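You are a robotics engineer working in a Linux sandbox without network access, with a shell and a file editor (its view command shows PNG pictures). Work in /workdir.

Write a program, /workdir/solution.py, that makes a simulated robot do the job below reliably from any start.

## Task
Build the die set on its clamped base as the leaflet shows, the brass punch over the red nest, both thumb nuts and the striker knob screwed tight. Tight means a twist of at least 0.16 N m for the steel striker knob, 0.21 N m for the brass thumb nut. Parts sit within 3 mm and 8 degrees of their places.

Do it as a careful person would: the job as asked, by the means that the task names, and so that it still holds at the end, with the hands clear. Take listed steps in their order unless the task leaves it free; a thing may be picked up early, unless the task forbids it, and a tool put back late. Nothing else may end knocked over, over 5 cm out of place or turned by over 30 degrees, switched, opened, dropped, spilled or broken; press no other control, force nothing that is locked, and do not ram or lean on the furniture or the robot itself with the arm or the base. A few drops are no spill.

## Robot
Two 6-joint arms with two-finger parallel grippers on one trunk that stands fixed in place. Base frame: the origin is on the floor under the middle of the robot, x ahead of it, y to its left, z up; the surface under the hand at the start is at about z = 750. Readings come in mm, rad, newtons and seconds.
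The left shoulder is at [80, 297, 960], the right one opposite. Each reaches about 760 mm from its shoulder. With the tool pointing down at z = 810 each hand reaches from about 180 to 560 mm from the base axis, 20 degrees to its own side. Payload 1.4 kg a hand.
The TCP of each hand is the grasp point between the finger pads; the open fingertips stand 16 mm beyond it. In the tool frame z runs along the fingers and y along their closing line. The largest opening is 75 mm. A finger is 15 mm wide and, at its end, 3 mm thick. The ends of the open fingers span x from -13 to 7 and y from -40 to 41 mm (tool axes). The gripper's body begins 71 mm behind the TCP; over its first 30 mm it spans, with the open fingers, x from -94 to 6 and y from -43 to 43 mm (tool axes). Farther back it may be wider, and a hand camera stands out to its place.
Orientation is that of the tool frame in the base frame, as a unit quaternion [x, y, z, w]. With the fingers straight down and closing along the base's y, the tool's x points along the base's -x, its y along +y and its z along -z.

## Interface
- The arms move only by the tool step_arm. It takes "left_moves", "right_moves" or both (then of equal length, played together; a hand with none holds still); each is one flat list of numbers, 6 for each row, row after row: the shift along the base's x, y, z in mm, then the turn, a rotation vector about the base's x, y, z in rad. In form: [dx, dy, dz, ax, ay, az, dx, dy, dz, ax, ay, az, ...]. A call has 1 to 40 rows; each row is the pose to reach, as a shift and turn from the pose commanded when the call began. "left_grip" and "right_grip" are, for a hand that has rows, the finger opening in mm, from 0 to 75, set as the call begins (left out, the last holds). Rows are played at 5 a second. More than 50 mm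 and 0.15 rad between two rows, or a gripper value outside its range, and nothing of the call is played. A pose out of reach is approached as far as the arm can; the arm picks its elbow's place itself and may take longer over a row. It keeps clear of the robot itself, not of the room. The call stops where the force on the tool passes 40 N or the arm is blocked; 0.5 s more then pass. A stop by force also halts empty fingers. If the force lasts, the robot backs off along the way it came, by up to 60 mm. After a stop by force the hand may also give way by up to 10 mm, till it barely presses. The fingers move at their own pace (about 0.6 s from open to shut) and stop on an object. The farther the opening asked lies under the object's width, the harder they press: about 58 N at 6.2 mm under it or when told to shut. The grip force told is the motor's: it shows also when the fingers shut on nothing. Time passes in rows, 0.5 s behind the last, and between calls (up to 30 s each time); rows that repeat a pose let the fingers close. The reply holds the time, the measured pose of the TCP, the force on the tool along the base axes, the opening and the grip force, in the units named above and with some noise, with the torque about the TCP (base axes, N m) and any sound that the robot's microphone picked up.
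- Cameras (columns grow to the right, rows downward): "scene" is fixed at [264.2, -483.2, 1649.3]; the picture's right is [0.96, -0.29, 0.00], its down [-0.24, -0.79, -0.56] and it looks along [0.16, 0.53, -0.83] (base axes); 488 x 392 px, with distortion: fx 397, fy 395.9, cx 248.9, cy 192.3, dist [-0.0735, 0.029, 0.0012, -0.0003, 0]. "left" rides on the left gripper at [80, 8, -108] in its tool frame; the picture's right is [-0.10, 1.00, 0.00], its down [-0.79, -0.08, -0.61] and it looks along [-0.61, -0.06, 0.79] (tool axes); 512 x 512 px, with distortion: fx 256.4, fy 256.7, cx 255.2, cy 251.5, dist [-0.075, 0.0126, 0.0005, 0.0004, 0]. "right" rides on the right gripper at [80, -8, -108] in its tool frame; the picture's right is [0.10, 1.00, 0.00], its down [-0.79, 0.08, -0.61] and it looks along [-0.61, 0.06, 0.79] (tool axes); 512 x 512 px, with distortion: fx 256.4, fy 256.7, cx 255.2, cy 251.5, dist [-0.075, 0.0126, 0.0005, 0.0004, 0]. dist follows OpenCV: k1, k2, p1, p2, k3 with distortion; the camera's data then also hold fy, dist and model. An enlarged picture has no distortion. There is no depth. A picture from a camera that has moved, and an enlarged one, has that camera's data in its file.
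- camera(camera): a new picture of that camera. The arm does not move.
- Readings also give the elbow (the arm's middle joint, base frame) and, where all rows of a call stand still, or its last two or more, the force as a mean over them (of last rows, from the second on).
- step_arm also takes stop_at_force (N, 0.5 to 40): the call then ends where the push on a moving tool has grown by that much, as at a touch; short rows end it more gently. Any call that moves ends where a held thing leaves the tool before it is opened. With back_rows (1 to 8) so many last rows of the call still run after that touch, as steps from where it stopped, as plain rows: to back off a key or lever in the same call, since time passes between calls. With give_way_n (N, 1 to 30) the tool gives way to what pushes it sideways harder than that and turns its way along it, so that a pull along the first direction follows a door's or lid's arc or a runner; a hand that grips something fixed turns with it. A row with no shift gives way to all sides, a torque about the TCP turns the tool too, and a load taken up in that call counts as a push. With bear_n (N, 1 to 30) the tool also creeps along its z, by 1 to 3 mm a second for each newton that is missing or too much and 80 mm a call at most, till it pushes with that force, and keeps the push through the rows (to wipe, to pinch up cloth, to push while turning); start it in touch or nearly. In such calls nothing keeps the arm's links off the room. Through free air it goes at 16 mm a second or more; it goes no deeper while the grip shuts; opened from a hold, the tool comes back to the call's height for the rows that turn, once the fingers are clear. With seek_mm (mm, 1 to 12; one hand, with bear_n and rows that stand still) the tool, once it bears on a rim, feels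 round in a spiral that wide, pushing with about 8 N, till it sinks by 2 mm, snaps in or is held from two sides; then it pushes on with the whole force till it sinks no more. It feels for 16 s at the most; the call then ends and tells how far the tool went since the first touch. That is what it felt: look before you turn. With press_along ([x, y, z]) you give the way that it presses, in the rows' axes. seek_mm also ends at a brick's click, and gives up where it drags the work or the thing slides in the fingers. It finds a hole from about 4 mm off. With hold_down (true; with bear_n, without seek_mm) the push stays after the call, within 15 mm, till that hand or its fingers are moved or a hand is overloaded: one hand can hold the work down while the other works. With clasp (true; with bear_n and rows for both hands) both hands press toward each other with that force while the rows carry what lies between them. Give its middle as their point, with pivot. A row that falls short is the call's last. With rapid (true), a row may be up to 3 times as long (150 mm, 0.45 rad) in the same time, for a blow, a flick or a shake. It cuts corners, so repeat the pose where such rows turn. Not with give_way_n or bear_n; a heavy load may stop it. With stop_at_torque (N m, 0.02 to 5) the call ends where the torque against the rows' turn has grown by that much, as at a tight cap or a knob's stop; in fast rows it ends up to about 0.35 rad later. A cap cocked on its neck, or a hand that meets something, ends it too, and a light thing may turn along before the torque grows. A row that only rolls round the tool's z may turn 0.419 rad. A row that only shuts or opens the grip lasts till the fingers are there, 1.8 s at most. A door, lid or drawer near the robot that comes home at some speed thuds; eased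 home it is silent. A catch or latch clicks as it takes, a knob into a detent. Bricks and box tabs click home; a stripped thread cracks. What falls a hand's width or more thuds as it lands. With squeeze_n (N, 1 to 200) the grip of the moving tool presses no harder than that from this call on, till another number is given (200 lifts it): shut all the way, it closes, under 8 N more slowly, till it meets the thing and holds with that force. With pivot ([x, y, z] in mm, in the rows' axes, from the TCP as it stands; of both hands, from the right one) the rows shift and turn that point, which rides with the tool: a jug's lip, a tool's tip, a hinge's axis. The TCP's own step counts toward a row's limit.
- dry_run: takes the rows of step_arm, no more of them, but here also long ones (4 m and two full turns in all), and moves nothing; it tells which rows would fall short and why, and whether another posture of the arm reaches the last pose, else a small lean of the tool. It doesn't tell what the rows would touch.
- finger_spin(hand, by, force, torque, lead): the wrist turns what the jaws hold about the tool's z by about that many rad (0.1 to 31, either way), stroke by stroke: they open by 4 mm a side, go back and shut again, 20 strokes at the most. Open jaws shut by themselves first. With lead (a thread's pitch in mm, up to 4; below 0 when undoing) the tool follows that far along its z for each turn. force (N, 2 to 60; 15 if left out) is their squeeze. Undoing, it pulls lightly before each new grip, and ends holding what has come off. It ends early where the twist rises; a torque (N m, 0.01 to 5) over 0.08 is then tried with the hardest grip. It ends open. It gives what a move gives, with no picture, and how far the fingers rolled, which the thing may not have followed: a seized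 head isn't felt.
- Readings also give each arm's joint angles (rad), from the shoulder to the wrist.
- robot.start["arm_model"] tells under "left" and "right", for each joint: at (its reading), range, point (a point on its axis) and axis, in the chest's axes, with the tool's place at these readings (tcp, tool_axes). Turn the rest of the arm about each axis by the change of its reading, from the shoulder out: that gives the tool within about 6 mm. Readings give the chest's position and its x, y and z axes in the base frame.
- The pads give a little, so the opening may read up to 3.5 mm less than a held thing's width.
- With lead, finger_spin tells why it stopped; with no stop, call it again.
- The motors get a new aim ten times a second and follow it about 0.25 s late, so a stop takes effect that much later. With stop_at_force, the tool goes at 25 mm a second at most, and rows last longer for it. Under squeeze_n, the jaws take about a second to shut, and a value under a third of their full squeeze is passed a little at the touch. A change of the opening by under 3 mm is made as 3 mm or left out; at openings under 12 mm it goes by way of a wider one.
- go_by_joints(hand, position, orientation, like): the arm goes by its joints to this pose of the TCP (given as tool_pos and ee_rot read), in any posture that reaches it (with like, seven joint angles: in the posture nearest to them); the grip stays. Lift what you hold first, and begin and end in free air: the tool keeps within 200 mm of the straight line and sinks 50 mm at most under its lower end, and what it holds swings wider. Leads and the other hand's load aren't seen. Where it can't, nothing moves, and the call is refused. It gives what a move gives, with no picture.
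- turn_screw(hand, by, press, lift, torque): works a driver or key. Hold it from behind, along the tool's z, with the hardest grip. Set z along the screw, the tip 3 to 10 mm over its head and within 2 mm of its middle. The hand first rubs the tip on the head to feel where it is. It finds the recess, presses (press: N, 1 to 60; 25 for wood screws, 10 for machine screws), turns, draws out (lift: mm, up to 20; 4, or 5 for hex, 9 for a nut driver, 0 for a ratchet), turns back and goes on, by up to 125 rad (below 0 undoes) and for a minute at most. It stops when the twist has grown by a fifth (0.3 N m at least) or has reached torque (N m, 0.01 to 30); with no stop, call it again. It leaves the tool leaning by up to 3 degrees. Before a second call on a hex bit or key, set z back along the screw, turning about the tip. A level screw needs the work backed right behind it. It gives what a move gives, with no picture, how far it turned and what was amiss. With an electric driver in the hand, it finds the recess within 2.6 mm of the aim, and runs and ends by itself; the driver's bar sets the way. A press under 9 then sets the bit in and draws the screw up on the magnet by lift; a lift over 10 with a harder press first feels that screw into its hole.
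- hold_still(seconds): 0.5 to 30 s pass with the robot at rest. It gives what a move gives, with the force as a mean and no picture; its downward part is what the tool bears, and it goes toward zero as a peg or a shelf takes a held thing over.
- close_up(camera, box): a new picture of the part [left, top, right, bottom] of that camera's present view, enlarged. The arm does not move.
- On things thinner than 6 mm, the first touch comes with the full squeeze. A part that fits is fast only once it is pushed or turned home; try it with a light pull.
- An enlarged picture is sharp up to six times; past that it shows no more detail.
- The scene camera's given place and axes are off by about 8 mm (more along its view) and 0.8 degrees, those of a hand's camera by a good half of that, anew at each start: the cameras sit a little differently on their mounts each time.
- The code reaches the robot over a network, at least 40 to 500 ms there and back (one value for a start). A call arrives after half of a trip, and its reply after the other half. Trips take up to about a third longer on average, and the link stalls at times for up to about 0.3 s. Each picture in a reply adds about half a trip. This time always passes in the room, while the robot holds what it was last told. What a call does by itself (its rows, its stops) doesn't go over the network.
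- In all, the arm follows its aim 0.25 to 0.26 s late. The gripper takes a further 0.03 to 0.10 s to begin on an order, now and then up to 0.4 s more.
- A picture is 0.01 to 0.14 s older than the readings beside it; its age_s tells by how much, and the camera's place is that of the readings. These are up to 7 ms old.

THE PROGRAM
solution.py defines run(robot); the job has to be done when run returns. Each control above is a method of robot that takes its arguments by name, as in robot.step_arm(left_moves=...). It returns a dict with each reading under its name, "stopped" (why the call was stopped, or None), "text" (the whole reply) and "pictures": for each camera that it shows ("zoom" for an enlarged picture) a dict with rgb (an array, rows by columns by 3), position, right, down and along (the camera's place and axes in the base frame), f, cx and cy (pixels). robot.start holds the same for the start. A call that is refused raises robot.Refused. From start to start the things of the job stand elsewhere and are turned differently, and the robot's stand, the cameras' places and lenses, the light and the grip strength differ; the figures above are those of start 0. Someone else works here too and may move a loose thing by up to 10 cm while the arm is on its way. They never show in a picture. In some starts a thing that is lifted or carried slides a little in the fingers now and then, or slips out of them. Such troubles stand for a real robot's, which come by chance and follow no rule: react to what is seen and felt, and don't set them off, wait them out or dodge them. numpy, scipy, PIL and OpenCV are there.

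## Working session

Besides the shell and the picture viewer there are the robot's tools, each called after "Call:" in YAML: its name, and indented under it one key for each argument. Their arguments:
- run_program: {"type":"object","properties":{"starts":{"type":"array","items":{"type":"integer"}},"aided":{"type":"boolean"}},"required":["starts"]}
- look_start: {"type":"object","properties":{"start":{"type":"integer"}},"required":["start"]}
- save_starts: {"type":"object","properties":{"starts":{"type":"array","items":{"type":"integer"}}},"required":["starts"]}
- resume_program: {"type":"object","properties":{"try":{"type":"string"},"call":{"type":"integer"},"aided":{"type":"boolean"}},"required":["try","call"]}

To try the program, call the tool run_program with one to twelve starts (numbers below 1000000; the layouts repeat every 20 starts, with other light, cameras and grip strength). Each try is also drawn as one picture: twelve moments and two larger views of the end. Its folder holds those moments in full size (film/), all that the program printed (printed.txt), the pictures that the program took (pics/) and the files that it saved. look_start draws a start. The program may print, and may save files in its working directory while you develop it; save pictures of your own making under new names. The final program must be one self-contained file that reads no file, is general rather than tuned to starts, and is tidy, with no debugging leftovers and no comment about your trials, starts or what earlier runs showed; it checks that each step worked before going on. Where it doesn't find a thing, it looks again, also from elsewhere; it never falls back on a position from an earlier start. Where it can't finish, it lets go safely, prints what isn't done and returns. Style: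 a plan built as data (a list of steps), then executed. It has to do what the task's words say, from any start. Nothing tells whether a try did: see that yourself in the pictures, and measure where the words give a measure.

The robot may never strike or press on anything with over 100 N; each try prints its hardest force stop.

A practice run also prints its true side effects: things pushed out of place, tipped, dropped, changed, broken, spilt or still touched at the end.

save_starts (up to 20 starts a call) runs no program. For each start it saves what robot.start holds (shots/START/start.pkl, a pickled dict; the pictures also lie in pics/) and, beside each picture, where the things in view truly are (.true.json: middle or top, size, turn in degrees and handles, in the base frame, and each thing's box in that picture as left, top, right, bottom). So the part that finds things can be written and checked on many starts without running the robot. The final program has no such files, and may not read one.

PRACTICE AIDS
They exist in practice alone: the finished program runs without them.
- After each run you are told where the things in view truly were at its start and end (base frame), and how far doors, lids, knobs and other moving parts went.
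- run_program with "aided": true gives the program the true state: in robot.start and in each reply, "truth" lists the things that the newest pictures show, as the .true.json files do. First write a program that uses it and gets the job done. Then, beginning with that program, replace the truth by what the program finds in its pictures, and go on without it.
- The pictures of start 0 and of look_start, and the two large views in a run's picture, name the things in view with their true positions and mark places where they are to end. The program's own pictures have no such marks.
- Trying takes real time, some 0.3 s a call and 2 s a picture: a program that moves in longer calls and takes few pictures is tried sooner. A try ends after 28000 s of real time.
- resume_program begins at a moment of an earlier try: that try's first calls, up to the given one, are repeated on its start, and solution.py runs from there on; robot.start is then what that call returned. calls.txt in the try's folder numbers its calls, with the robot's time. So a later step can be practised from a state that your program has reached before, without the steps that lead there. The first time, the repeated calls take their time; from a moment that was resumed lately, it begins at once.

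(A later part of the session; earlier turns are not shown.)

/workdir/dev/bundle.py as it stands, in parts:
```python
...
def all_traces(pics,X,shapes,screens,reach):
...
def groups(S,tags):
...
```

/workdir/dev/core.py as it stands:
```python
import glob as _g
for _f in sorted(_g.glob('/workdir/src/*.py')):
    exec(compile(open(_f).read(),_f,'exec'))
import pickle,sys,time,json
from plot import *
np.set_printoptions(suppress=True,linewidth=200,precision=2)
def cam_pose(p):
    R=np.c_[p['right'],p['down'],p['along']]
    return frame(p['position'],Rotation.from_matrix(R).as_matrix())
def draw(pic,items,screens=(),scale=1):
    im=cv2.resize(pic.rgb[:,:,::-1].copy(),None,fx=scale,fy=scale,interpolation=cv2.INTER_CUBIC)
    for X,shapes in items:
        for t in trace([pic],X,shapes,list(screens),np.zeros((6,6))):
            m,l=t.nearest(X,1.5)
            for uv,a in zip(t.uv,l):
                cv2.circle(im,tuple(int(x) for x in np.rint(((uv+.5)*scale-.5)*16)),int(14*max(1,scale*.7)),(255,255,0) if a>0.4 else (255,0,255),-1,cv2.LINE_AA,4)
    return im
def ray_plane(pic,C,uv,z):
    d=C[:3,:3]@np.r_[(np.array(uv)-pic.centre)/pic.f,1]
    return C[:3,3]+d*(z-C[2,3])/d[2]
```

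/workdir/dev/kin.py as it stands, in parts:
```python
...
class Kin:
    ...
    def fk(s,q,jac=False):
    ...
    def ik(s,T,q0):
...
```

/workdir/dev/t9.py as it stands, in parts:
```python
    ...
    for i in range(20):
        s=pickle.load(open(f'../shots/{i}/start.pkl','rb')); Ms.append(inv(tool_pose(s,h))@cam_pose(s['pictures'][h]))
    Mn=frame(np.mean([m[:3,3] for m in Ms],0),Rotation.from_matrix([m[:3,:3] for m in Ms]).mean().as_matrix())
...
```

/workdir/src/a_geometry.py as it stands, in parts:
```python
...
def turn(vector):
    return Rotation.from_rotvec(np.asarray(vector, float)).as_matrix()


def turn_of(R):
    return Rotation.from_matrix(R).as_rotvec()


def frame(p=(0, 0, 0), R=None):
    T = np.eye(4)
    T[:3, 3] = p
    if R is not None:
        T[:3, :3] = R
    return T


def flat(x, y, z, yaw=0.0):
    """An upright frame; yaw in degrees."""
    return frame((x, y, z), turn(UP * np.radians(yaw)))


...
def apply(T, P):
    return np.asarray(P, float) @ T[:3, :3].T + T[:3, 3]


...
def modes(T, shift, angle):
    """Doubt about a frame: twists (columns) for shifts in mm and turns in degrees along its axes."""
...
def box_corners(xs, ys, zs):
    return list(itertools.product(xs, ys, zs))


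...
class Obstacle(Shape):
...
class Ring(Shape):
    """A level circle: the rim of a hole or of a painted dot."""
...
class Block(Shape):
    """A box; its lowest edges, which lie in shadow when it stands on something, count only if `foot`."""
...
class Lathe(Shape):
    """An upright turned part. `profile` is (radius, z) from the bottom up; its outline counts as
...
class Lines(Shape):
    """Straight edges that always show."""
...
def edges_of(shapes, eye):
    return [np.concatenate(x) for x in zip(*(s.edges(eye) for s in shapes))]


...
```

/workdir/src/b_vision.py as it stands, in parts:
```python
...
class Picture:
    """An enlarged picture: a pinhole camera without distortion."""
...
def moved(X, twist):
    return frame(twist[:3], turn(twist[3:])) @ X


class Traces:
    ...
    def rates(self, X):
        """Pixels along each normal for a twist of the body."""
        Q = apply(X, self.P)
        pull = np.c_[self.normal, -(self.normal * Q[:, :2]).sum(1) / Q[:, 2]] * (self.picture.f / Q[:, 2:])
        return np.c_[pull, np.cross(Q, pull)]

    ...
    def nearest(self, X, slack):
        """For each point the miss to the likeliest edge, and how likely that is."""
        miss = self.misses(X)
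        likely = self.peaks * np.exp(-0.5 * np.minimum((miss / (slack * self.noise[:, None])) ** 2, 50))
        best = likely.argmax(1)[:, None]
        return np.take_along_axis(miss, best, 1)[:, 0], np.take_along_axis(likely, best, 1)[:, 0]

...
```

Call:
run_program:
  starts: [0,5,8,13]
  aided: true

```text
start 0: the program ran to its end; ended at 173 s after 140 calls; force stops 0; side effects: none; picture: runs/005_start0/film.png
truly, at the start (base frame, mm): silver punch plate middle [475.0, -261.0, 772.0], turned -61.0 degrees; green backing plate middle [550.0, -220.0, 771.0], turned -61.0 degrees; red nest middle [406.0, 131.0, 771.0], turned -64.0 degrees; yellow die spring middle [469.0, 287.0, 789.0], turned -64.0 degrees; bronze bush middle [517.0, 181.0, 774.0], turned -64.0 degrees; brass punch middle [619.0, -8.0, 775.0], turned -85.0 degrees; blue nest middle [358.0, 232.0, 771.0], turned -64.0 degrees; yellow die spring middle [494.0, 235.0, 789.0], turned -64.0 degrees; bronze bush middle [463.0, 156.0, 774.0], turned -64.0 degrees; black punch middle [610.0, 101.0, 775.0], turned -85.0 degrees; steel striker knob middle [614.0, 47.0, 789.0], turned -85.0 degrees; brass thumb nut middle [413.0, 260.0, 766.0], turned -64.0 degrees; brass thumb nut middle [438.0, 208.0, 766.0], turned -64.0 degrees; plate rest middle [515.0, -239.0, 758.0], turned -61.0 degrees; wooden peg board middle [436.0, 207.0, 763.0], turned -64.0 degrees; steel weight middle [460.0, 434.0, 759.0], turned -90.0 degrees
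truly, at the end (base frame, mm): silver punch plate middle [475.0, -261.0, 772.0], turned -61.0 degrees; green backing plate middle [550.0, -220.0, 771.0], turned -61.0 degrees; red nest middle [406.0, 131.0, 771.0], turned -64.0 degrees; yellow die spring middle [469.0, 287.0, 789.0], turned -64.0 degrees; bronze bush middle [517.0, 181.0, 774.0], turned -64.0 degrees; brass punch middle [619.0, -8.0, 775.0], turned -85.0 degrees; blue nest middle [358.0, 232.0, 771.0], turned -64.0 degrees; yellow die spring middle [494.0, 235.0, 789.0], turned -64.0 degrees; bronze bush middle [463.0, 156.0, 774.0], turned -64.0 degrees; black punch middle [610.0, 101.0, 775.0], turned -85.0 degrees; steel striker knob middle [614.0, 47.0, 789.0], turned -85.0 degrees; brass thumb nut middle [413.0, 260.0, 766.0], turned -64.0 degrees; brass thumb nut middle [438.0, 208.0, 766.0], turned -64.0 degrees; wooden peg board middle [436.0, 207.0, 763.0], turned -64.0 degrees; steel weight middle [460.0, 434.0, 759.0], turned -90.0 degrees; steel weight middle [460.0, 490.0, 759.0], turned -90.0 degrees
3 -4.4  1.1  0.9] F [8.0, 5.4, 2.0]
right t 122.6 cmd [485.3 -76.4 945.5] err [-4.6  1.  -2.6] [-0.08  1.13  0.03] F [6.5, 4.2, 1.5] w 75.0 None
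right t 123.6 cmd [480. -70. 940.] err [ 2.1 -0.9  0.9] [-0.27 -0.58 -0.3 ] F [-7.4, -5.0, -2.8] w 75.0 None
  dither 12 1 err [-1.6 -1.1 -2.4] [-0.31  0.37 -0.14] dq [ 0.9 -0.5 10.3 -0.4  3.2  0.8] F [7.8, 4.1, 1.6]
right t 128.0 cmd [480.3 -68.4 934.1] err [0.7 0.7 1.2] [ 0.93 -0.41  0.57] F [-7.1, -4.1, -1.1] w 75.0 None
right t 129.0 cmd [480. -70. 940.] err [-1.7 -0.8 -3.4] [-0.61  0.43 -0.55] F [2.9, 2.1, -0.8] w 75.0 None
  dither 12 2 err [-1.2 -0.8 -1.5] [-0.28  0.12  0.1 ] dq [ 0.8 -0.4  6.2  0.7  3.1 -1.1] F [7.5, 3.4, 2.1]
right t 135.7 cmd [481.4 -65.4 930.1] err [ 2.7 -0.9  3.1] [-0.31 -1.31  0.34] F [-9.3, -3.6, -2.3] w 75.0 None
right t 136.7 cmd [480. -70. 940.] err [-2.6  0.3 -1.4] [ 0.21  0.76 -0.28] F [8.7, 4.3, 3.2] w 75.0 None
  dither 24 1 err [ 0.1 -0.2  0.7] [-0.1  -0.06  0.  ] dq [ 0.9 -0.6 -1.5  0.5  3.2  0.9] F [4.9, 2.1, 0.6]
[480.0, -70.2, 940.5] [-0.255, 0.951, 0.044, 0.168] [0.501, 0.681, 0.0, 1.066, 1.045, 1.566, -0.021]
[479.9, -70.3, 940.5] [-0.255, 0.951, 0.044, 0.168] [0.501, 0.681, 0.0, 1.066, 1.045, 1.566, -0.021]
[479.9, -70.3, 940.4] [-0.255, 0.951, 0.044, 0.168] [0.501, 0.681, 0.0, 1.066, 1.045, 1.566, -0.021]
right t 149.6 cmd [500. -40. 940.] err [-0.8 -2.3 -1.6] [-0.64  0.66 -0.87] F [-2.4, -1.4, -2.3] w 75.0 None
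right t 151.8 cmd [470. -20. 930.] err [ 2.  -0.6  1.8] [ 0.01 -0.49 -0.8 ] F [-8.2, -5.4, -2.1] w 75.0 None
right t 153.9 cmd [450. -70. 930.] err [-0.5  1.  -2.4] [-0.    0.5  -0.72] F [4.0, 2.2, -0.1] w 75.0 None
right t 157.3 cmd [440. -50. 940.] err [14.9 10.1 -0.9] [ 2.65 -3.44  0.49] F [2.2, 0.2, -1.3] w 75.0 None
right t 159.5 cmd [430. -70. 930.] err [-1.   0.1 -2.5] [0.09 0.53 0.58] F [-1.3, -0.9, -2.0] w 75.0 None
right t 161.7 cmd [440. -60. 930.] err [-0.1  0.2 -2.7] [-0.04  0.64  0.45] F [1.9, 0.2, -0.6] w 75.0 None
right t 163.7 cmd [450. -80. 930.] err [ 1.6 -0.9 -1.5] [-0.43 -0.32  0.43] F [7.8, 3.3, 1.4] w 75.0 None
right t 167.0 cmd [500. -40. 950.] err [-1.1 -1.  -3.6] [-0.42  0.45 -0.54] F [7.4, 4.9, 1.8] w 75.0 None
right t 168.8 cmd [ 400. -100.  980.] err [11.6  5.9 -2.6] [ 1.15 -3.87 -0.53] F [-0.1, 0.5, 0.6] w 75.0 None
right t 170.8 cmd [380. -60. 900.] err [ 0.6  3.  -4.7] [ 0.06 -0.64  0.58] F [4.5, 3.8, -0.4] w 75.0 None
right t 173.2 cmd [ 300. -330.  960.] err [ 4.9  4.6 -1.9] [-0.46 -2.64 -1.03] F [-3.0, 0.5, -2.4] w 75.0 None

start 5: the program ran to its end; ended at 169 s after 140 calls; force stops 0; side effects: none; picture: runs/005_start5/film.png
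truly, at the start (base frame, mm): silver punch plate middle [482.0, -190.0, 772.0], turned -95.0 degrees; green backing plate middle [567.0, -197.0, 771.0], turned -95.0 degrees; red nest middle [385.0, 231.0, 771.0], turned -99.0 degrees; yellow die spring middle [525.0, 325.0, 789.0], turned -99.0 degrees; bronze bush middle [506.0, 211.0, 774.0], turned -99.0 degrees; brass punch middle [647.0, -56.0, 775.0], turned -74.0 degrees; blue nest middle [402.0, 342.0, 771.0], turned -99.0 degrees; yellow die spring middle [516.0, 268.0, 789.0], turned -99.0 degrees; bronze bush middle [446.0, 220.0, 774.0], turned -99.0 degrees; black punch middle [617.0, 49.0, 775.0], turned -74.0 degrees; steel striker knob middle [632.0, -3.0, 789.0], turned -74.0 degrees; brass thumb nut middle [464.0, 334.0, 766.0], turned -99.0 degrees; brass thumb nut middle [455.0, 277.0, 766.0], turned -99.0 degrees; plate rest middle [527.0, -194.0, 758.0], turned -95.0 degrees; wooden peg board middle [453.0, 277.0, 763.0], turned -99.0 degrees; steel weight middle [460.0, 434.0, 759.0], turned -90.0 degrees
truly, at the end (base frame, mm): silver punch plate middle [482.0, -190.0, 772.0], turned -95.0 degrees; green backing plate middle [567.0, -197.0, 771.0], turned -95.0 degrees; red nest middle [385.0, 231.0, 771.0], turned -99.0 degrees; yellow die spring middle [525.0, 325.0, 789.0], turned -99.0 degrees; bronze bush middle [506.0, 211.0, 774.0], turned -99.0 degrees; brass punch middle [647.0, -56.0, 775.0], turned -74.0 degrees; blue nest middle [402.0, 342.0, 771.0], turned -99.0 degrees; yellow die spring middle [516.0, 268.0, 789.0], turned -99.0 degrees; bronze bush middle [446.0, 220.0, 774.0], turned -99.0 degrees; black punch middle [617.0, 49.0, 775.0], turned -74.0 degrees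; steel striker knob middle [632.0, -3.0, 789.0], turned -74.0 degrees; brass thumb nut middle [464.0, 334.0, 766.0], turned -99.0 degrees; brass thumb nut middle [455.0, 277.0, 766.0], turned -99.0 degrees; wooden peg board middle [453.0, 277.0, 763.0], turned -99.0 degrees; steel weight middle [460.0, 434.0, 759.0], turned -90.0 degrees; steel weight middle [460.0, 490.0, 759.0], turned -90.0 degrees
0.3 -1.7 -2.5 -0.8 -1. ] F [-1.6, 0.3, -0.3]
right t 119.0 cmd [485.3 -76.4 945.5] err [-4.3  0.7 -2.4] [0.03 1.16 0.05] F [7.5, 4.6, 1.9] w 74.9 None
right t 120.0 cmd [480. -70. 940.] err [ 1.9 -1.1  2.3] [ 0.09 -0.6  -0.24] F [-9.5, -5.8, -3.1] w 74.9 None
  dither 12 1 err [1.3 0.3 1.9] [ 0.24 -0.44  0.02] dq [-1.1 -2.2 -2.  -2.3  1.2 -1. ] F [-0.3, -0.1, 1.5]
right t 124.2 cmd [480.3 -68.4 934.1] err [1.9 2.2 1.5] [ 0.82 -0.57  0.8 ] F [-7.5, -4.7, -2.3] w 74.9 None
right t 125.2 cmd [480. -70. 940.] err [-0.7 -1.3 -2.4] [-0.55  0.21 -0.56] F [8.1, 6.0, 1.2] w 74.9 None
  dither 12 2 err [-0.5 -0.2 -0.3] [-0.05  0.07  0.24] dq [ 0.9 -2.2  5.  -2.3 -0.8 -2. ] F [5.9, 3.3, 1.6]
right t 131.9 cmd [481.4 -65.4 930.1] err [ 2.3 -0.4  1.5] [-0.29 -1.07  0.58] F [-6.6, -3.2, -1.3] w 74.9 None
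right t 132.9 cmd [480. -70. 940.] err [-2.3  0.1 -3.2] [-0.    1.06 -0.17] F [8.8, 4.7, 2.5] w 74.9 None
  dither 24 1 err [0.2 0.4 0.4] [ 0.13 -0.12  0.14] dq [ 0.9 -2.3  3.3 -4.5 -0.8 -2.1] F [-5.9, -3.0, -2.3]
[481.2, -69.1, 941.4] [-0.256, 0.95, 0.046, 0.171] [0.501, 0.681, 0.0, 1.065, 1.04, 1.562, -0.024]
[481.2, -69.1, 941.4] [-0.256, 0.95, 0.046, 0.171] [0.501, 0.681, 0.0, 1.065, 1.042, 1.562, -0.024]
[481.3, -69.0, 941.4] [-0.256, 0.95, 0.046, 0.171] [0.501, 0.681, 0.0, 1.065, 1.042, 1.562, -0.024]
right t 145.6 cmd [500. -40. 940.] err [-1.1 -2.1 -3.2] [-0.71  0.59 -0.53] F [7.8, 4.1, 1.0] w 74.9 None
right t 147.7 cmd [470. -20. 930.] err [ 1.4 -0.9  2. ] [ 0.15 -0.69 -0.67] F [-9.2, -5.4, -2.2] w 74.9 None
right t 149.8 cmd [450. -70. 930.] err [ 0.1  1.  -2.8] [ 0.11  0.39 -0.32] F [2.7, 1.8, -0.3] w 74.9 None
right t 153.1 cmd [440. -50. 940.] err [19.1 12.9  0.3] [ 3.31 -4.57  0.41] F [-8.6, -6.2, -4.0] w 74.9 None
right t 155.2 cmd [430. -70. 930.] err [-1.3  0.1 -2.3] [0.08 0.76 0.69] F [9.0, 4.7, 2.1] w 74.9 None
right t 157.3 cmd [440. -60. 930.] err [-1.1  0.3 -1.8] [0.13 0.48 0.69] F [-2.4, -1.2, -2.2] w 74.9 None
right t 159.2 cmd [450. -80. 930.] err [ 1.3 -0.6 -0.2] [-0.18 -0.33  0.54] F [-5.4, -2.3, -2.7] w 74.9 None
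right t 162.6 cmd [500. -40. 950.] err [-0.3 -2.2 -3.5] [-0.37  0.35 -0.65] F [6.9, 5.1, 1.7] w 74.9 None
right t 164.3 cmd [ 400. -100.  980.] err [12.3  5.2 -2.3] [ 1.26 -3.85 -0.19] F [-7.6, -4.5, -4.2] w 74.9 None
right t 166.2 cmd [380. -60. 900.] err [ 0.2  1.1 -4. ] [ 0.09 -0.52  0.94] F [2.5, 1.4, 0.1] w 74.9 None
right t 168.5 cmd [ 300. -330.  960.] err [ 6.5  2.6 -2.5] [-0.57 -2.52 -1.03] F [-5.3, -0.1, -1.3] w 74.9 None

start 8: the program ran to its end; ended at 202 s after 140 calls; force stops 0; side effects: none; picture: runs/005_start8/film.png
truly, at the start (base frame, mm): silver punch plate middle [489.0, -196.0, 772.0], turned -88.0 degrees; green backing plate middle [574.0, -193.0, 771.0], turned -88.0 degrees; red nest middle [369.0, 204.0, 771.0], turned -107.0 degrees; yellow die spring middle [521.0, 277.0, 789.0], turned -107.0 degrees; bronze bush middle [485.0, 166.0, 774.0], turned -107.0 degrees; brass punch middle [665.0, -51.0, 775.0], turned -61.0 degrees; blue nest middle [402.0, 311.0, 771.0], turned -107.0 degrees; yellow die spring middle [504.0, 221.0, 789.0], turned -107.0 degrees; bronze bush middle [428.0, 184.0, 774.0], turned -107.0 degrees; black punch middle [612.0, 45.0, 775.0], turned -61.0 degrees; steel striker knob middle [639.0, -3.0, 789.0], turned -61.0 degrees; brass thumb nut middle [462.0, 295.0, 766.0], turned -107.0 degrees; brass thumb nut middle [445.0, 239.0, 766.0], turned -107.0 degrees; plate rest middle [534.0, -194.0, 758.0], turned -88.0 degrees; wooden peg board middle [443.0, 240.0, 763.0], turned -107.0 degrees; steel weight middle [460.0, 434.0, 759.0], turned -90.0 degrees
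truly, at the end (base frame, mm): silver punch plate middle [489.0, -196.0, 772.0], turned -88.0 degrees; green backing plate middle [574.0, -193.0, 771.0], turned -88.0 degrees; red nest middle [369.0, 204.0, 771.0], turned -107.0 degrees; yellow die spring middle [521.0, 277.0, 789.0], turned -107.0 degrees; bronze bush middle [485.0, 166.0, 774.0], turned -107.0 degrees; brass punch middle [665.0, -51.0, 775.0], turned -61.0 degrees; blue nest middle [402.0, 311.0, 771.0], turned -107.0 degrees; yellow die spring middle [504.0, 221.0, 789.0], turned -107.0 degrees; bronze bush middle [428.0, 184.0, 774.0], turned -107.0 degrees; black punch middle [612.0, 45.0, 775.0], turned -61.0 degrees; steel striker knob middle [639.0, -3.0, 789.0], turned -61.0 degrees; brass thumb nut middle [462.0, 295.0, 766.0], turned -107.0 degrees; brass thumb nut middle [445.0, 239.0, 766.0], turned -107.0 degrees; wooden peg board middle [443.0, 240.0, 763.0], turned -107.0 degrees; steel weight middle [460.0, 434.0, 759.0], turned -90.0 degrees; steel weight middle [460.0, 490.0, 759.0], turned -90.0 degrees
1.3 -2.2 12.9 -0.3 -0.9  0.9] F [6.0, 3.0, 0.9]
right t 142.4 cmd [485.3 -76.4 945.5] err [-4.9  0.3 -2.6] [ 0.13  1.33 -0.06] F [7.3, 4.0, 1.4] w 74.8 None
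right t 143.7 cmd [480. -70. 940.] err [ 2.3 -0.7  2.1] [-0.07 -0.87 -0.29] F [-7.4, -3.9, -3.5] w 74.8 None
  dither 12 1 err [-1.  -1.8 -1.5] [-0.17  0.29 -0.12] dq [-1.2 -2.2  8.  -0.3  1.2  0.9] F [6.9, 3.9, 2.5]
right t 148.8 cmd [480.3 -68.4 934.1] err [1.4 2.8 2.2] [ 0.93 -0.54  0.81] F [-8.5, -4.4, -2.0] w 74.8 None
right t 150.0 cmd [480. -70. 940.] err [-1.4 -1.9 -1.8] [-0.88  0.47 -0.47] F [8.0, 4.7, 2.0] w 74.8 None
  dither 12 2 err [-0.8 -0.5 -0.8] [-0.06  0.18  0.14] dq [-1.3 -0.3  3.1  0.6 -2.9 -2. ] F [5.2, 2.4, 1.2]
right t 157.6 cmd [481.4 -65.4 930.1] err [ 3.7 -0.7  1.8] [-0.27 -1.41  0.22] F [-7.3, -3.8, -3.4] w 74.8 None
right t 158.7 cmd [480. -70. 940.] err [-3.1  0.4 -2.9] [ 0.14  1.11 -0.4 ] F [8.2, 3.9, 1.7] w 74.8 None
  dither 24 1 err [0.2 0.  0.3] [ 0.06 -0.14 -0.09] dq [-1.3 -0.3 -0.8 -0.6 -0.9  0.8] F [5.2, 3.2, 1.8]
[480.1, -70.0, 940.3] [-0.254, 0.951, 0.045, 0.169] [0.499, 0.681, 0.0, 1.066, 1.044, 1.562, -0.021]
[480.0, -70.1, 940.2] [-0.254, 0.951, 0.045, 0.169] [0.499, 0.681, 0.0, 1.066, 1.044, 1.562, -0.021]
[480.0, -70.2, 940.1] [-0.254, 0.951, 0.045, 0.169] [0.499, 0.681, 0.0, 1.068, 1.044, 1.562, -0.021]
right t 173.6 cmd [500. -40. 940.] err [-1.2 -2.  -3.3] [-0.62  0.54 -0.79] F [7.8, 4.9, 1.7] w 74.8 None
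right t 176.2 cmd [470. -20. 930.] err [ 0.6 -0.6  0.1] [-0.23 -0.24 -0.68] F [3.0, 2.2, 1.4] w 74.8 None
right t 178.7 cmd [450. -70. 930.] err [-0.5  0.5 -2.2] [-0.04  0.23 -0.59] F [7.6, 4.6, 0.8] w 74.8 None
right t 182.7 cmd [440. -50. 940.] err [2.3 2.9 1.6] [ 1.01 -0.44  0.58] F [-0.5, -1.7, 1.0] w 74.8 None
right t 185.2 cmd [430. -70. 930.] err [-2.7  0.  -2. ] [-0.03  0.76  0.8 ] F [5.4, 2.0, 0.9] w 74.8 None
right t 187.8 cmd [440. -60. 930.] err [-2.  -0.5 -2.4] [-0.03  0.76  0.67] F [0.7, 1.2, -2.1] w 74.8 None
right t 190.2 cmd [450. -80. 930.] err [ 1.2 -0.5 -2.1] [-0.48 -0.42  0.44] F [7.1, 3.5, 1.6] w 74.8 None
right t 194.1 cmd [500. -40. 950.] err [-1.5 -2.  -2.5] [-0.52  0.58 -0.7 ] F [6.9, 4.7, 1.9] w 74.8 None
right t 196.2 cmd [ 400. -100.  980.] err [ 9.2  4.8 -2.1] [ 0.92 -3.21 -0.3 ] F [-6.7, -3.9, -2.6] w 74.8 None
right t 198.6 cmd [380. -60. 900.] err [ 0.5  0.9 -3.7] [-0.01 -0.42  0.81] F [5.2, 3.3, 0.9] w 74.8 None
right t 201.4 cmd [ 300. -330.  960.] err [ 6.2  2.8 -3.3] [-0.57 -2.63 -1.37] F [-3.8, 0.1, -2.1] w 74.8 None

start 13: the program ran to its end; ended at 180 s after 140 calls; force stops 0; side effects: none; picture: runs/005_start13/film.png
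truly, at the start (base frame, mm): silver punch plate middle [537.0, -204.0, 772.0], turned -125.0 degrees; green backing plate middle [607.0, -252.0, 771.0], turned -125.0 degrees; red nest middle [398.0, 218.0, 771.0], turned -118.0 degrees; yellow die spring middle [561.0, 261.0, 789.0], turned -118.0 degrees; bronze bush middle [505.0, 159.0, 774.0], turned -118.0 degrees; brass punch middle [613.0, -36.0, 775.0], turned -83.0 degrees; blue nest middle [450.0, 317.0, 771.0], turned -118.0 degrees; yellow die spring middle [534.0, 210.0, 789.0], turned -118.0 degrees; bronze bush middle [452.0, 187.0, 774.0], turned -118.0 degrees; black punch middle [601.0, 74.0, 775.0], turned -83.0 degrees; steel striker knob middle [607.0, 19.0, 789.0], turned -83.0 degrees; brass thumb nut middle [506.0, 290.0, 766.0], turned -118.0 degrees; brass thumb nut middle [479.0, 239.0, 766.0], turned -118.0 degrees; plate rest middle [574.0, -229.0, 758.0], turned -125.0 degrees; wooden peg board middle [477.0, 240.0, 763.0], turned -118.0 degrees; steel weight middle [460.0, 434.0, 759.0], turned -90.0 degrees
truly, at the end (base frame, mm): silver punch plate middle [537.0, -204.0, 772.0], turned -125.0 degrees; green backing plate middle [607.0, -252.0, 771.0], turned -125.0 degrees; red nest middle [398.0, 218.0, 771.0], turned -118.0 degrees; yellow die spring middle [561.0, 261.0, 789.0], turned -118.0 degrees; bronze bush middle [505.0, 159.0, 774.0], turned -118.0 degrees; brass punch middle [613.0, -36.0, 775.0], turned -83.0 degrees; blue nest middle [450.0, 317.0, 771.0], turned -118.0 degrees; yellow die spring middle [534.0, 210.0, 789.0], turned -118.0 degrees; bronze bush middle [452.0, 187.0, 774.0], turned -118.0 degrees; black punch middle [601.0, 74.0, 775.0],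 turned -83.0 degrees; steel striker knob middle [607.0, 19.0, 789.0], turned -83.0 degrees; brass thumb nut middle [506.0, 290.0, 766.0], turned -118.0 degrees; brass thumb nut middle [479.0, 239.0, 766.0], turned -118.0 degrees; steel weight middle [460.0, 434.0, 759.0], turned -90.0 degrees; wooden peg board middle [477.0, 240.0, 763.0], turned -118.0 degrees; steel weight middle [460.0, 490.0, 759.0], turned -90.0 degrees
5  2.9  1.1  2.9] F [-6.7, -3.2, -2.0]
right t 127.4 cmd [485.3 -76.4 945.5] err [-4.6  1.  -2.9] [-0.01  1.41 -0.07] F [7.9, 4.7, 0.9] w 74.7 None
right t 128.5 cmd [480. -70. 940.] err [ 1.9 -0.8  1.9] [-0.24 -0.68 -0.3 ] F [-8.7, -4.8, -2.6] w 74.7 None
  dither 12 1 err [ 0.6 -0.7 -0.4] [-0.17 -0.06 -0.27] dq [-1.2  3.2 -2.6  0.9  3.2  2.9] F [4.6, 2.5, 1.7]
right t 133.1 cmd [480.3 -68.4 934.1] err [1.6 2.7 1.1] [ 0.79 -0.46  0.8 ] F [-7.2, -5.0, -2.3] w 74.7 None
right t 134.1 cmd [480. -70. 940.] err [-1.4 -1.6 -2.7] [-0.86  0.48 -0.58] F [8.3, 4.1, 1.3] w 74.7 None
  dither 12 2 err [-0.3  0.  -1.5] [-0.13  0.05  0.01] dq [ 0.8  1.1  2.5 -2.1  1.   1. ] F [-4.3, -1.9, -3.1]
right t 141.3 cmd [481.4 -65.4 930.1] err [ 2.3 -0.7  1.8] [-0.24 -1.29  0.57] F [-8.8, -3.6, -1.8] w 74.7 None
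right t 142.3 cmd [480. -70. 940.] err [-3.6  0.4 -3.5] [-0.02  1.05 -0.06] F [7.7, 5.1, 1.6] w 74.7 None
  dither 24 1 err [ 0.3  0.3 -0.3] [ 0.03 -0.01 -0.12] dq [ 0.8  1.1 -2.5  0.8  1.1  2.9] F [3.7, 1.7, 2.1]
[480.2, -69.8, 939.7] [-0.254, 0.952, 0.045, 0.168] [0.501, 0.682, 0.0, 1.065, 1.045, 1.564, -0.019]
[480.2, -69.8, 939.6] [-0.254, 0.952, 0.045, 0.168] [0.501, 0.682, 0.0, 1.065, 1.045, 1.564, -0.019]
[480.1, -69.8, 939.6] [-0.254, 0.952, 0.045, 0.168] [0.501, 0.682, 0.0, 1.065, 1.045, 1.564, -0.019]
right t 155.7 cmd [500. -40. 940.] err [ 0.2 -1.6 -3.2] [-0.86  0.55 -0.83] F [8.4, 5.5, 0.5] w 74.7 None
right t 157.9 cmd [470. -20. 930.] err [ 2.8 -0.5  1.7] [ 0.05 -0.75 -0.75] F [-9.2, -5.3, -3.1] w 74.7 None
right t 160.2 cmd [450. -70. 930.] err [ 0.8  1.2 -2.2] [ 0.08  0.01 -0.62] F [7.8, 5.2, 0.1] w 74.7 None
right t 163.7 cmd [440. -50. 940.] err [1.5 1.4 1.7] [ 0.53 -0.44  0.53] F [-8.4, -6.5, -3.1] w 74.7 None
right t 166.0 cmd [430. -70. 930.] err [-2.   0.2 -1.4] [-0.16  0.64  1.03] F [8.4, 4.8, 2.4] w 74.7 None
right t 168.3 cmd [440. -60. 930.] err [-1.2  0.3 -1.8] [-0.04  0.76  0.78] F [9.5, 3.8, 1.8] w 74.7 None
right t 170.4 cmd [450. -80. 930.] err [ 1.5  0.2 -1.6] [-0.33 -0.11  0.69] F [-1.8, -1.6, -1.8] w 74.7 None
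right t 173.8 cmd [500. -40. 950.] err [-1.1 -1.9 -2.8] [-0.63  0.56 -0.73] F [7.4, 4.5, 1.9] w 74.7 None
right t 175.8 cmd [ 400. -100.  980.] err [ 5.9  3.1 -2.8] [ 0.34 -2.62 -0.3 ] F [0.6, 1.5, 1.0] w 74.7 None
right t 177.9 cmd [380. -60. 900.] err [ 1.4  1.3 -4.5] [-0.12 -0.65  0.89] F [4.3, 4.2, 0.7] w 74.7 None
right t 180.4 cmd [ 300. -330.  960.] err [ 3.8  1.  -3.9] [-0.8  -2.52 -1.37] F [-3.5, 0.6, -1.9] w 74.7 None
```

```bash
cd /workdir; cat > src/c_things.py <<'EOF'
# ---------------------------------------------------------------- the things of the job (mm)

TABLE = 750.0
BASE_TOP = 18.0
POST_X, POCKET_X = 64.0, 23.0
SHOULDER, STUD_TIP = BASE_TOP + 98.0, BASE_TOP + 116.0


def post(x):
    return [Lathe([(5, BASE_TOP), (5, SHOULDER - 0.8), (4.2, SHOULDER)], x=x, step=3.0),
            Lathe([(4, SHOULDER), (4, STUD_TIP - 1), (3, STUD_TIP)], creases=(2,), x=x, step=1.2)]


def base_shapes():
    shapes = [Block((-87.8, 87.8), (-45.8, 37.7), (0, BASE_TOP), foot=False)]
    for s in (-1, 1):
        shapes += post(s * POST_X)
        shapes += [Ring(s * POCKET_X, -32, BASE_TOP, 7), Ring(s * POCKET_X, 0, BASE_TOP, 17.3),
                   Block(sorted((s * 81.4, s * 111.7)), (-15.6, 7.6), (BASE_TOP, BASE_TOP + 4.8), foot=False),
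                   Obstacle(box_corners(sorted((s * 88, s * 111.5)), (-15.5, 7.5), (0, BASE_TOP)))]
    return shapes
EOF
cd dev; cat > t10.py <<'EOF'
from bundle import *
BS=base_shapes(); OUT={}
for st in (0,5,8,13):
    S=pickle.load(open(f'../runs/005_start{st}/shots.pkl','rb'))
    for h in ('left','right'):
        V=[v for v in groups(S,['small','wide']) if v['hand']==h]
        best=None
        for dx,dy,a in itertools.product((-15,15),(-25,0,25),(-8,8)):
            v=V[0]; D=modes(inv(v['C'])@v['T'],8,3)
            f=fit(v['pics'],inv(v['C'])@flat(485+dx,15+dy,750,-90+a),BS,D,v['screens'])
            if best is None or f.share>best.share: best=f
        B=V[0]['C']@best.pose
        for v in V:
            f=fit(v['pics'],inv(v['C'])@B,BS,modes(inv(v['C'])@v['T'],5,2),v['screens'])
            f=fit(v['pics'],f.pose,BS,modes(inv(v['C'])@v['T'],5,2),v['screens'])
            v['X']=f.pose; v['share']=f.share; v['doubt']=f.doubt
        W=[v['C']@v['X'] for v in V]
        r=np.array([np.r_[apply(w,[0,0,120]),np.degrees(turn_of(w[:3,:3]@flat(0,0,0,-90)[:3,:3].T)),v['share']] for w,v in zip(W,V)])
        print(st,h,'small: mean',r[:15].mean(0),'sd',r[:15].std(0),' wide sd',r[15:].std(0), 'min share',r[:,6].min().round(2))
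        if st==0: print(r[[0,1,2,3,4,5,6,7,12,13,14]])
        OUT[st,h]=[{k:v[k] for k in ('C','T','q','X','share','doubt')} for v in V]
pickle.dump(OUT,open('../tmp/arm.pkl','wb'))
EOF
python3 t10.py
```

```text
0 left small: mean [488.31  10.44 866.71   0.09   1.47   0.8    0.68] sd [0.46 0.54 0.36 0.07 0.07 0.08 0.01]  wide sd [2.34 3.14 1.25 0.32 0.46 0.22 0.03] min share 0.62
[[487.97  10.28 866.59   0.23   1.43   0.74   0.67]
 [488.16   9.9  867.08   0.08   1.44   0.78   0.69]
 [487.36   9.08 865.86   0.13   1.52   0.62   0.68]
 [488.29   9.81 866.85   0.07   1.48   0.79   0.68]
 [488.72  11.08 866.78   0.04   1.56   0.94   0.67]
 [488.26  10.78 866.6    0.08   1.5    0.84   0.67]
 [488.33  10.29 867.     0.18   1.36   0.74   0.68]
 [488.63  10.71 866.65   0.1    1.49   0.86   0.68]
 [488.55  10.78 866.66   0.1    1.47   0.85   0.68]
 [488.51  10.93 866.84   0.09   1.46   0.86   0.67]
 [488.47  10.86 866.76   0.09   1.46   0.86   0.67]]
0 right small: mean [488.63  25.08 873.91   1.11  -3.84   1.47   0.7 ] sd [0.71 0.63 0.61 0.08 0.11 0.09 0.01]  wide sd [2.11 2.56 3.06 0.39 0.45 0.29 0.04] min share 0.65
[[487.84  26.3  873.13   1.07  -3.67   1.64   0.68]
 [488.45  25.11 873.74   1.08  -3.84   1.52   0.71]
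 [487.38  26.08 873.04   1.02  -3.72   1.63   0.69]
 [488.94  25.05 874.05   1.18  -3.84   1.42   0.71]
 [490.    24.25 874.97   1.3   -4.04   1.39   0.69]
 [489.22  24.52 874.68   1.17  -3.91   1.35   0.71]
 [487.21  25.67 873.13   1.05  -3.61   1.58   0.69]
 [488.54  25.81 874.37   1.16  -3.95   1.54   0.71]
 [488.68  24.74 873.54   1.07  -3.81   1.43   0.69]
 [488.68  24.76 873.6    1.06  -3.84   1.42   0.69]
 [488.66  24.82 873.6    1.05  -3.82   1.42   0.69]]
5 left small: mean [487.99   9.81 867.26  -0.22   1.65   0.61   0.74] sd [0.32 0.39 0.33 0.05 0.05 0.05 0.  ]  wide sd [2.38 3.15 1.21 0.23 0.24 0.21 0.04] min share 0.71
5 right small: mean [481.14  14.17 874.21   3.32  -1.57  -1.49   0.74] sd [0.67 0.71 0.55 0.06 0.07 0.1  0.01]  wide sd [2.83 3.31 1.2  0.5  0.32 0.5  0.05] min share 0.68
8 left small: mean [480.82  -1.92 887.03  -4.05  -3.16  -0.89   0.76] sd [0.41 0.61 0.41 0.04 0.05 0.09 0.01]  wide sd [3.69 2.89 1.83 0.29 0.53 0.45 0.04] min share 0.72
8 right small: mean [478.4   15.3  873.77   0.16  -2.02   3.88   0.67] sd [0.54 0.55 0.52 0.06 0.06 0.09 0.  ]  wide sd [2.73 2.56 0.82 0.59 0.55 0.19 0.04] min share 0.63
13 left small: mean [482.08  -4.89 879.64  -3.42  -2.63   0.9    0.75] sd [0.33 0.48 0.36 0.06 0.05 0.07 0.01]  wide sd [3.83 3.11 2.25 0.36 0.47 0.45 0.04] min share 0.73
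13 right small: mean [484.22  14.92 863.29  -1.27   0.73   1.27   0.63] sd [0.63 0.69 0.39 0.05 0.07 0.1  0.01]  wide sd [3.75 2.27 1.08 0.25 0.48 0.18 0.04] min share 0.59
```

```bash
cd /workdir/dev; cat > t11.py <<'EOF'
from bundle import *
def mount(h):
    s=1 if h=='left' else -1
    R=np.array([[-0.0979*s, -0.7869, -0.6093], [0.9952, -0.0774*s, -0.06*s], [0.0, -0.6123, 0.7907]])
    return frame((80,7.85*s,-107.8),Rotation.from_matrix(R).as_matrix())
def fingers(p,w):
    g=type('P',(),p); seg=[]
    for s in (1,-1):
        y=lambda d:s*(w/2+d)
        seg+=[((g.xa,y(g.da),12),(g.xb,y(g.db),-9)),((g.xb2,y(g.db2),-16),(g.xc,y(g.dc),-38))]
        if w>=40:
            seg+=[((g.xd,y(g.d0),12),(g.xe,y(g.d1),-30)),((g.xt0,y(g.d0),g.zt),(g.xt1,y(g.d0),g.zt))]
        seg+=[((g.xn,y(0.7),g.zn),(g.xn,y(2.0),g.zn))]
    return [Lines(seg,step=1.63)]
par={'xa': 5., 'da': 3., 'xb': 6.3, 'db': 6.04, 'xb2': 6.61, 'db2': 7.6, 'xc': 8., 'dc': 16, 'xd': -10, 'xe': -39, 'xt0': -4.0, 'xt1': 3.0, 'zt': 16.0, 'xn': 4.3, 'zn': 16,'d0':0.,'d1':0.}
V=[]
for st in (0,5,8,13):
    S=pickle.load(open(f'../runs/005_start{st}/shots.pkl','rb'))
    for h in ('left','right'):
        ss=[s for s in S if s['tag']=='finger' and s['hand']==h]
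        v=dict(h=h,st=st,pics=[Picture(s['pic']) for s in ss],w=[s['state'][h+'_width'] for s in ss])
        v['X']=fit(v['pics'][:1],inv(mount(h)),fingers(par,v['w'][0]),modes(np.eye(4),4,.4)).pose; V.append(v)
print([v['w'] for v in V])
free=['da','db','db2','dc','xa','xb','xb2','xc','xd','xe','zt','d0','d1']
for slack in (12,10,8,6,4,3,3,2,2,1.5,1.5,1.5):
    n=len(free);N=n+6*len(V);H=np.eye(N)*.5;g=np.zeros(N);sh_=[]
    for vi,v in enumerate(V):
        X=v['X']; o=n+6*vi
        E=turn_of((X@mount(v['h']))[:3,:3]); wr=1/np.radians(.05)**2
        H[o+3:o+6,o+3:o+6]+=np.eye(3)*wr; g[o+3:o+6]-=wr*E
        row=[]
        for pic,w in zip(v['pics'],v['w']):
            sh=fingers(par,w); eye=inv(X)[:3,3]; P0=edges_of(sh,eye)[0]; dP=[]
            for k in free:
                P1=edges_of(fingers({**par,k:par[k]+.001},w),eye)[0]; dP.append((P1-P0)/.001 if len(P1)==len(P0) else 0*P0)
            for t,use in all_traces([pic],X,sh,[],int(3*slack+3)):
                miss,l=t.nearest(X,slack);Jp=t.rates(X); J=np.zeros((len(l),N))
                J[:,:n]=np.array([((d[use]@X[:3,:3].T)*Jp[:,:3]).sum(1) for d in dP]).T; J[:,o:o+6]=Jp
                wt=l/t.noise**2;H+=J.T@(J*wt[:,None]);g+=J.T@(wt*miss);row.append(l.mean())
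        sh_.append(row)
    d=np.linalg.solve(H,g)
    for k,nm in enumerate(free): par[nm]+=d[k]
    for vi,v in enumerate(V): v['X']=moved(v['X'],d[n+6*vi:n+6*vi+6])
print({k:round(float(v),2) for k,v in par.items()})
for v,s in zip(V,sh_):
    E=mount(v['h'])@v['X']; print(v['st'],v['h'],E[:3,3],np.degrees(turn_of(E[:3,:3])),np.array(s))
pickle.dump({(v['st'],v['h']):inv(v['X']) for v in V},open('../tmp/mounts.pkl','wb'))
def undist(p,zoom=2):
    K=np.array([[p['f'],0,p['cx']],[0,p['fy'],p['cy']],[0,0,1]]);K2=np.array([[p['f']*zoom,0,255.5],[0,p['f']*zoom,255.5],[0,0,1]])
    return Picture(dict(rgb=cv2.undistort(p['rgb'],K,p['dist'],None,K2),f=p['f']*zoom,cx=255.5,cy=255.5))
for h in ('left','right'):
    R=[]
    for i in range(20):
        s=pickle.load(open(f'../shots/{i}/start.pkl','rb'))
        f=fit([undist(s['pictures'][h],1.3)],inv(mount(h)),fingers(par,75),modes(np.eye(4),4,.4))
        E=mount(h)@f.pose; R.append(np.r_[E[:3,3],np.degrees(turn_of(E[:3,:3])),f.share])
    R=np.array(R);print(R[[0,5,8,13]]);print('mean',R.mean(0),'sd',R.std(0),R[:,6].min())
EOF
python3 t11.py
```

```text
[[75.0, 60.1, 44.9, 30.0, 20.0], [75.0, 60.1, 44.9, 30.0, 20.0], [74.9, 60.0, 44.8, 30.0, 20.1], [74.9, 60.0, 44.8, 30.0, 20.1], [75.0, 60.0, 45.0, 30.0, 20.0], [75.0, 60.0, 45.0, 30.0, 20.0], [75.1, 59.9, 45.0, 30.1, 20.0], [75.1, 59.9, 45.0, 30.1, 20.0]]
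{'xa': 2.68, 'da': 3.98, 'xb': 2.74, 'db': 7.69, 'xb2': 2.95, 'db2': 10.49, 'xc': 2.88, 'dc': 19.76, 'xd': -15.24, 'xe': -52.2, 'xt0': -4.0, 'xt1': 3.0, 'zt': 18.2, 'xn': 4.3, 'zn': 16.0, 'd0': -0.06, 'd1': 2.09}
0 left [ 0.09  0.77 -0.1 ] [ 0.27  0.04 -0.2 ] [0.93 0.9  0.92 0.98 0.98]
0 right [1.38 3.23 1.45] [ 0.1  -0.13 -0.21] [0.94 0.92 0.92 0.97 0.96]
5 left [-0.2   0.27 -1.03] [-0.01 -0.01 -0.12] [0.94 0.92 0.94 0.99 0.98]
5 right [ 9.6  -0.88 -2.01] [ 0.17 -0.02  0.07] [0.93 0.93 0.9  0.99 0.97]
8 left [ 7.   -0.31 -9.26] [-0.03  0.27 -0.05] [0.92 0.94 0.95 0.95 0.96]
8 right [ 6.16  2.15 -5.29] [-0.27 -0.11 -0.15] [0.92 0.95 0.92 0.97 0.95]
13 left [ 5.66 -3.82 -5.76] [ 0.17 -0.05  0.2 ] [0.95 0.93 0.93 0.96 0.94]
13 right [-0.37  5.64  1.83] [ 0.17  0.01 -0.21] [0.93 0.92 0.92 0.97 0.98]
[[ 0.35  0.59 -1.16  0.38 -0.12 -0.24  0.88]
 [-0.16  0.18 -1.    0.01 -0.08 -0.07  0.9 ]
 [ 7.15 -0.41 -9.57  0.02  0.37  0.02  0.92]
 [ 5.8  -3.94 -6.03  0.22 -0.15  0.24  0.95]]
mean [ 4.04 -0.55 -4.84  0.06  0.01  0.09  0.91] sd [4.29 2.46 4.76 0.18 0.21 0.18 0.03] 0.827650028046783
[[ 1.51  3.06  0.85  0.22 -0.32 -0.16  0.94]
 [ 9.64 -1.11 -2.15  0.19 -0.05  0.04  0.9 ]
 [ 6.31  2.03 -5.9  -0.17 -0.31 -0.07  0.91]
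 [-0.09  5.44  0.59  0.29 -0.1  -0.2   0.9 ]]
mean [ 4.39 -0.07 -4.37  0.08 -0.13 -0.09  0.91] sd [3.36 3.16 4.38 0.27 0.17 0.22 0.09] 0.5163379391291305
```

```bash
cd /workdir/dev; cat > t12.py <<'EOF'
from bundle import *
from kin import Kin
from scipy.optimize import least_squares
OUT=pickle.load(open('../tmp/arm.pkl','rb')); MT=pickle.load(open('../tmp/mounts.pkl','rb'))
def torque(K,q):
    # rough gravity torque shape at each joint
    T=np.eye(4); pts=[];ax=[]
    F,J=K.fk(q,True)
    return F,J
for mode in ('offsets+mount','offsets+mount+sag','tool6'):
  print(mode)
  for (st,h),V in OUT.items():
    s=pickle.load(open(f'../shots/{st}/start.pkl','rb')); K=Kin(s['arm_model'][h],np.array([0,0,960.]))
    V=[V[i] for i in [1,5,11]+list(range(15,25))]
    Mn=inv(V[0]['T'])@V[0]['C']; Mf=MT[st,h]
    Q=[K.ik(v['C']@inv(Mn),v['q'])[0] for v in V]
    G=[]
    for q in Q:
        F,J=K.fk(q,True); c=apply(F,[-44,0,-110]); G.append((J[:3]+np.cross(J[3:].T,c-F[:3,3]).T)[2]/1000)
    def res(x):
        B=flat(x[0],x[1],750+x[2],x[3]); r=[]
        for v,q,g in zip(V,Q,G):
            q=q.copy()
            if mode!='tool6': q[K.idx]+=x[4:10]
            if 'sag' in mode: q[K.idx]+=g*x[[16,16,17,18,18,18]]
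            C=K.fk(q)@frame(x[10:13],turn(x[13:16]))@Mf
            E=C@v['X']; r+=list((apply(E,[0,0,120])-apply(B,[0,0,120]))/0.6)+list(np.degrees(turn_of(E[:3,:3]@B[:3,:3].T))/0.1)
        return np.r_[r,x[2]/1,x[4:10]/.06,x[10:13]/10,x[13:16]/(.003 if mode!='tool6' else .1),x[16:]/.3]
    o=least_squares(res,np.r_[485,10,0,-90,np.zeros(15)],x_scale='jac'); x=o.x; r=o.fun[:6*len(V)].reshape(-1,6)*np.r_[.6,.6,.6,.1,.1,.1]
    print(st,h[0],'B',x[:4],'dq',np.degrees(x[4:10]),'m',x[10:13],np.degrees(x[13:16]) if mode=='tool6' else x[16:] if 'sag' in mode else '','rms %.2f %.2f'%(np.sqrt((r[:,:3]**2).mean()),np.sqrt((r[:,3:]**2).mean())))
EOF
python3 t12.py
```

```text
offsets+mount
0 l B [488.06   9.81   0.09 -90.57] dq [ 0.   -0.13  0.91 -1.95 -0.   -1.23] m [ 2.46 -0.49 -7.12]  rms 0.79 0.24
0 r B [469.02  13.06   0.55 -89.88] dq [-0.   -0.46  1.56  2.45 -0.16  1.4 ] m [ 3.4   1.51 -3.11]  rms 0.79 0.22
5 l B [490.17  11.71   0.36 -90.39] dq [ 0.   -0.27  0.85 -2.03  0.83 -1.14] m [ 2.76 -0.34 -5.98]  rms 0.67 0.16
5 r B [475.06   3.55  -0.3  -89.53] dq [ 0.    0.6   0.21  2.11  1.92 -2.4 ] m [ 3.76  0.51 -6.16]  rms 0.68 0.23
8 l B [469.89  14.01   0.74 -89.74] dq [-0.    0.85 -0.19  4.43  2.54  0.61] m [ 1.18 -1.02 -5.65]  rms 1.20 0.21
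8 r B [477.58  13.92   0.29 -89.47] dq [-0.    0.12  0.5   1.06  0.2   3.39] m [ 3.22  1.26 -4.51]  rms 0.65 0.16
13 l B [470.44  12.     0.44 -90.14] dq [ 0.    0.06  0.48  3.13  1.3  -1.76] m [ 3.21 -0.91 -4.77]  rms 0.80 0.22
13 r B [487.81  12.49   0.04 -89.39] dq [-0.   -0.06  0.65 -1.74  0.02  0.59] m [ 2.09  2.03 -6.18]  rms 0.58 0.16
offsets+mount+sag
0 l B [486.07  10.62   0.03 -90.58] dq [ 0.   -1.71  2.62 -1.74 -0.09 -1.24] m [ 2.78 -0.55 -3.25] [-0.04  0.09 -0.21] rms 0.80 0.22
0 r B [469.19  13.09  -0.11 -90.01] dq [-0.   -0.42  1.01  2.94 -0.23  1.52] m [3.55 1.21 0.51] [-0.    0.01 -0.18] rms 0.76 0.19
5 l B [490.08  11.77  -0.07 -90.32] dq [ 0.   -0.38  0.89 -1.65  0.77 -1.07] m [ 2.96 -0.18 -2.94] [-0.    0.03 -0.16] rms 0.66 0.13
5 r B [477.83   4.56  -1.44 -89.74] dq [ 0.    2.91 -2.13  2.7   1.9  -2.19] m [ 3.75 -0.04 -4.38] [ 0.06 -0.05 -0.12] rms 0.81 0.17
8 l B [471.82  13.39  -0.44 -89.51] dq [-0.    2.44 -2.62  5.04  2.5   0.84] m [ 1.19 -0.49 -2.97] [ 0.04 -0.07 -0.12] rms 1.13 0.17
8 r B [478.53  14.28  -0.31 -89.58] dq [-0.    0.84 -0.43  1.47  0.17  3.5 ] m [ 3.27  0.97 -2.37] [ 0.02 -0.01 -0.12] rms 0.66 0.12
13 l B [471.98  11.45  -0.42 -89.97] dq [ 0.    1.16 -1.61  3.65  1.26 -1.6 ] m [ 3.27 -0.51 -2.55] [ 0.02 -0.06 -0.09] rms 0.78 0.18
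13 r B [490.16  13.42  -0.75 -89.52] dq [-0.    1.82 -1.12 -1.32  0.03  0.73] m [ 2.06  1.63 -5.27] [ 0.05 -0.03 -0.07] rms 0.64 0.12
tool6
0 l B [482.87  12.22   2.43 -91.36] dq [ 0. -0.  0. -0. -0. -0.] m [ 2.79  0.75 -7.4 ] [ 0.41 -0.95  1.97] rms 0.88 0.47
0 r B [488.68  20.09   4.2  -92.64] dq [-0. -0. -0.  0.  0. -0.] m [ 3.24  2.64 -0.92] [0.79 2.87 4.02] rms 2.40 1.21
5 l B [482.3   11.51   1.88 -91.72] dq [-0.  0. -0.  0. -0. -0.] m [ 2.93  0.29 -6.85] [-0.   -1.14  2.38] rms 0.85 0.60
5 r B [483.63  15.43   2.98 -90.94] dq [-0.  0.  0.  0. -0. -0.] m [ 3.83  0.18 -1.52] [ 1.95  2.12 -1.12] rms 1.63 1.24
8 l B [486.97  -3.72   3.51 -86.57] dq [-0.  0.  0. -0.  0.  0.] m [ 1.14 -3.57  0.94] [-3.13  3.16 -3.52] rms 2.61 1.99
8 r B [485.07  17.86   2.72 -90.55] dq [ 0.  0. -0.  0.  0.  0.] m [ 3.01  4.35 -2.58] [0.62 1.34 4.42] rms 1.27 0.59
13 l B [485.44   0.09   2.32 -87.71] dq [-0. -0. -0.  0. -0.  0.] m [ 2.99 -0.63 -1.4 ] [-1.98  2.74 -0.5 ] rms 2.04 1.35
13 r B [482.15  10.09   1.73 -88.61] dq [ 0.  0. -0.  0.  0.  0.] m [ 2.39  2.29 -6.53] [-0.42 -1.12 -0.13] rms 0.76 0.43
```

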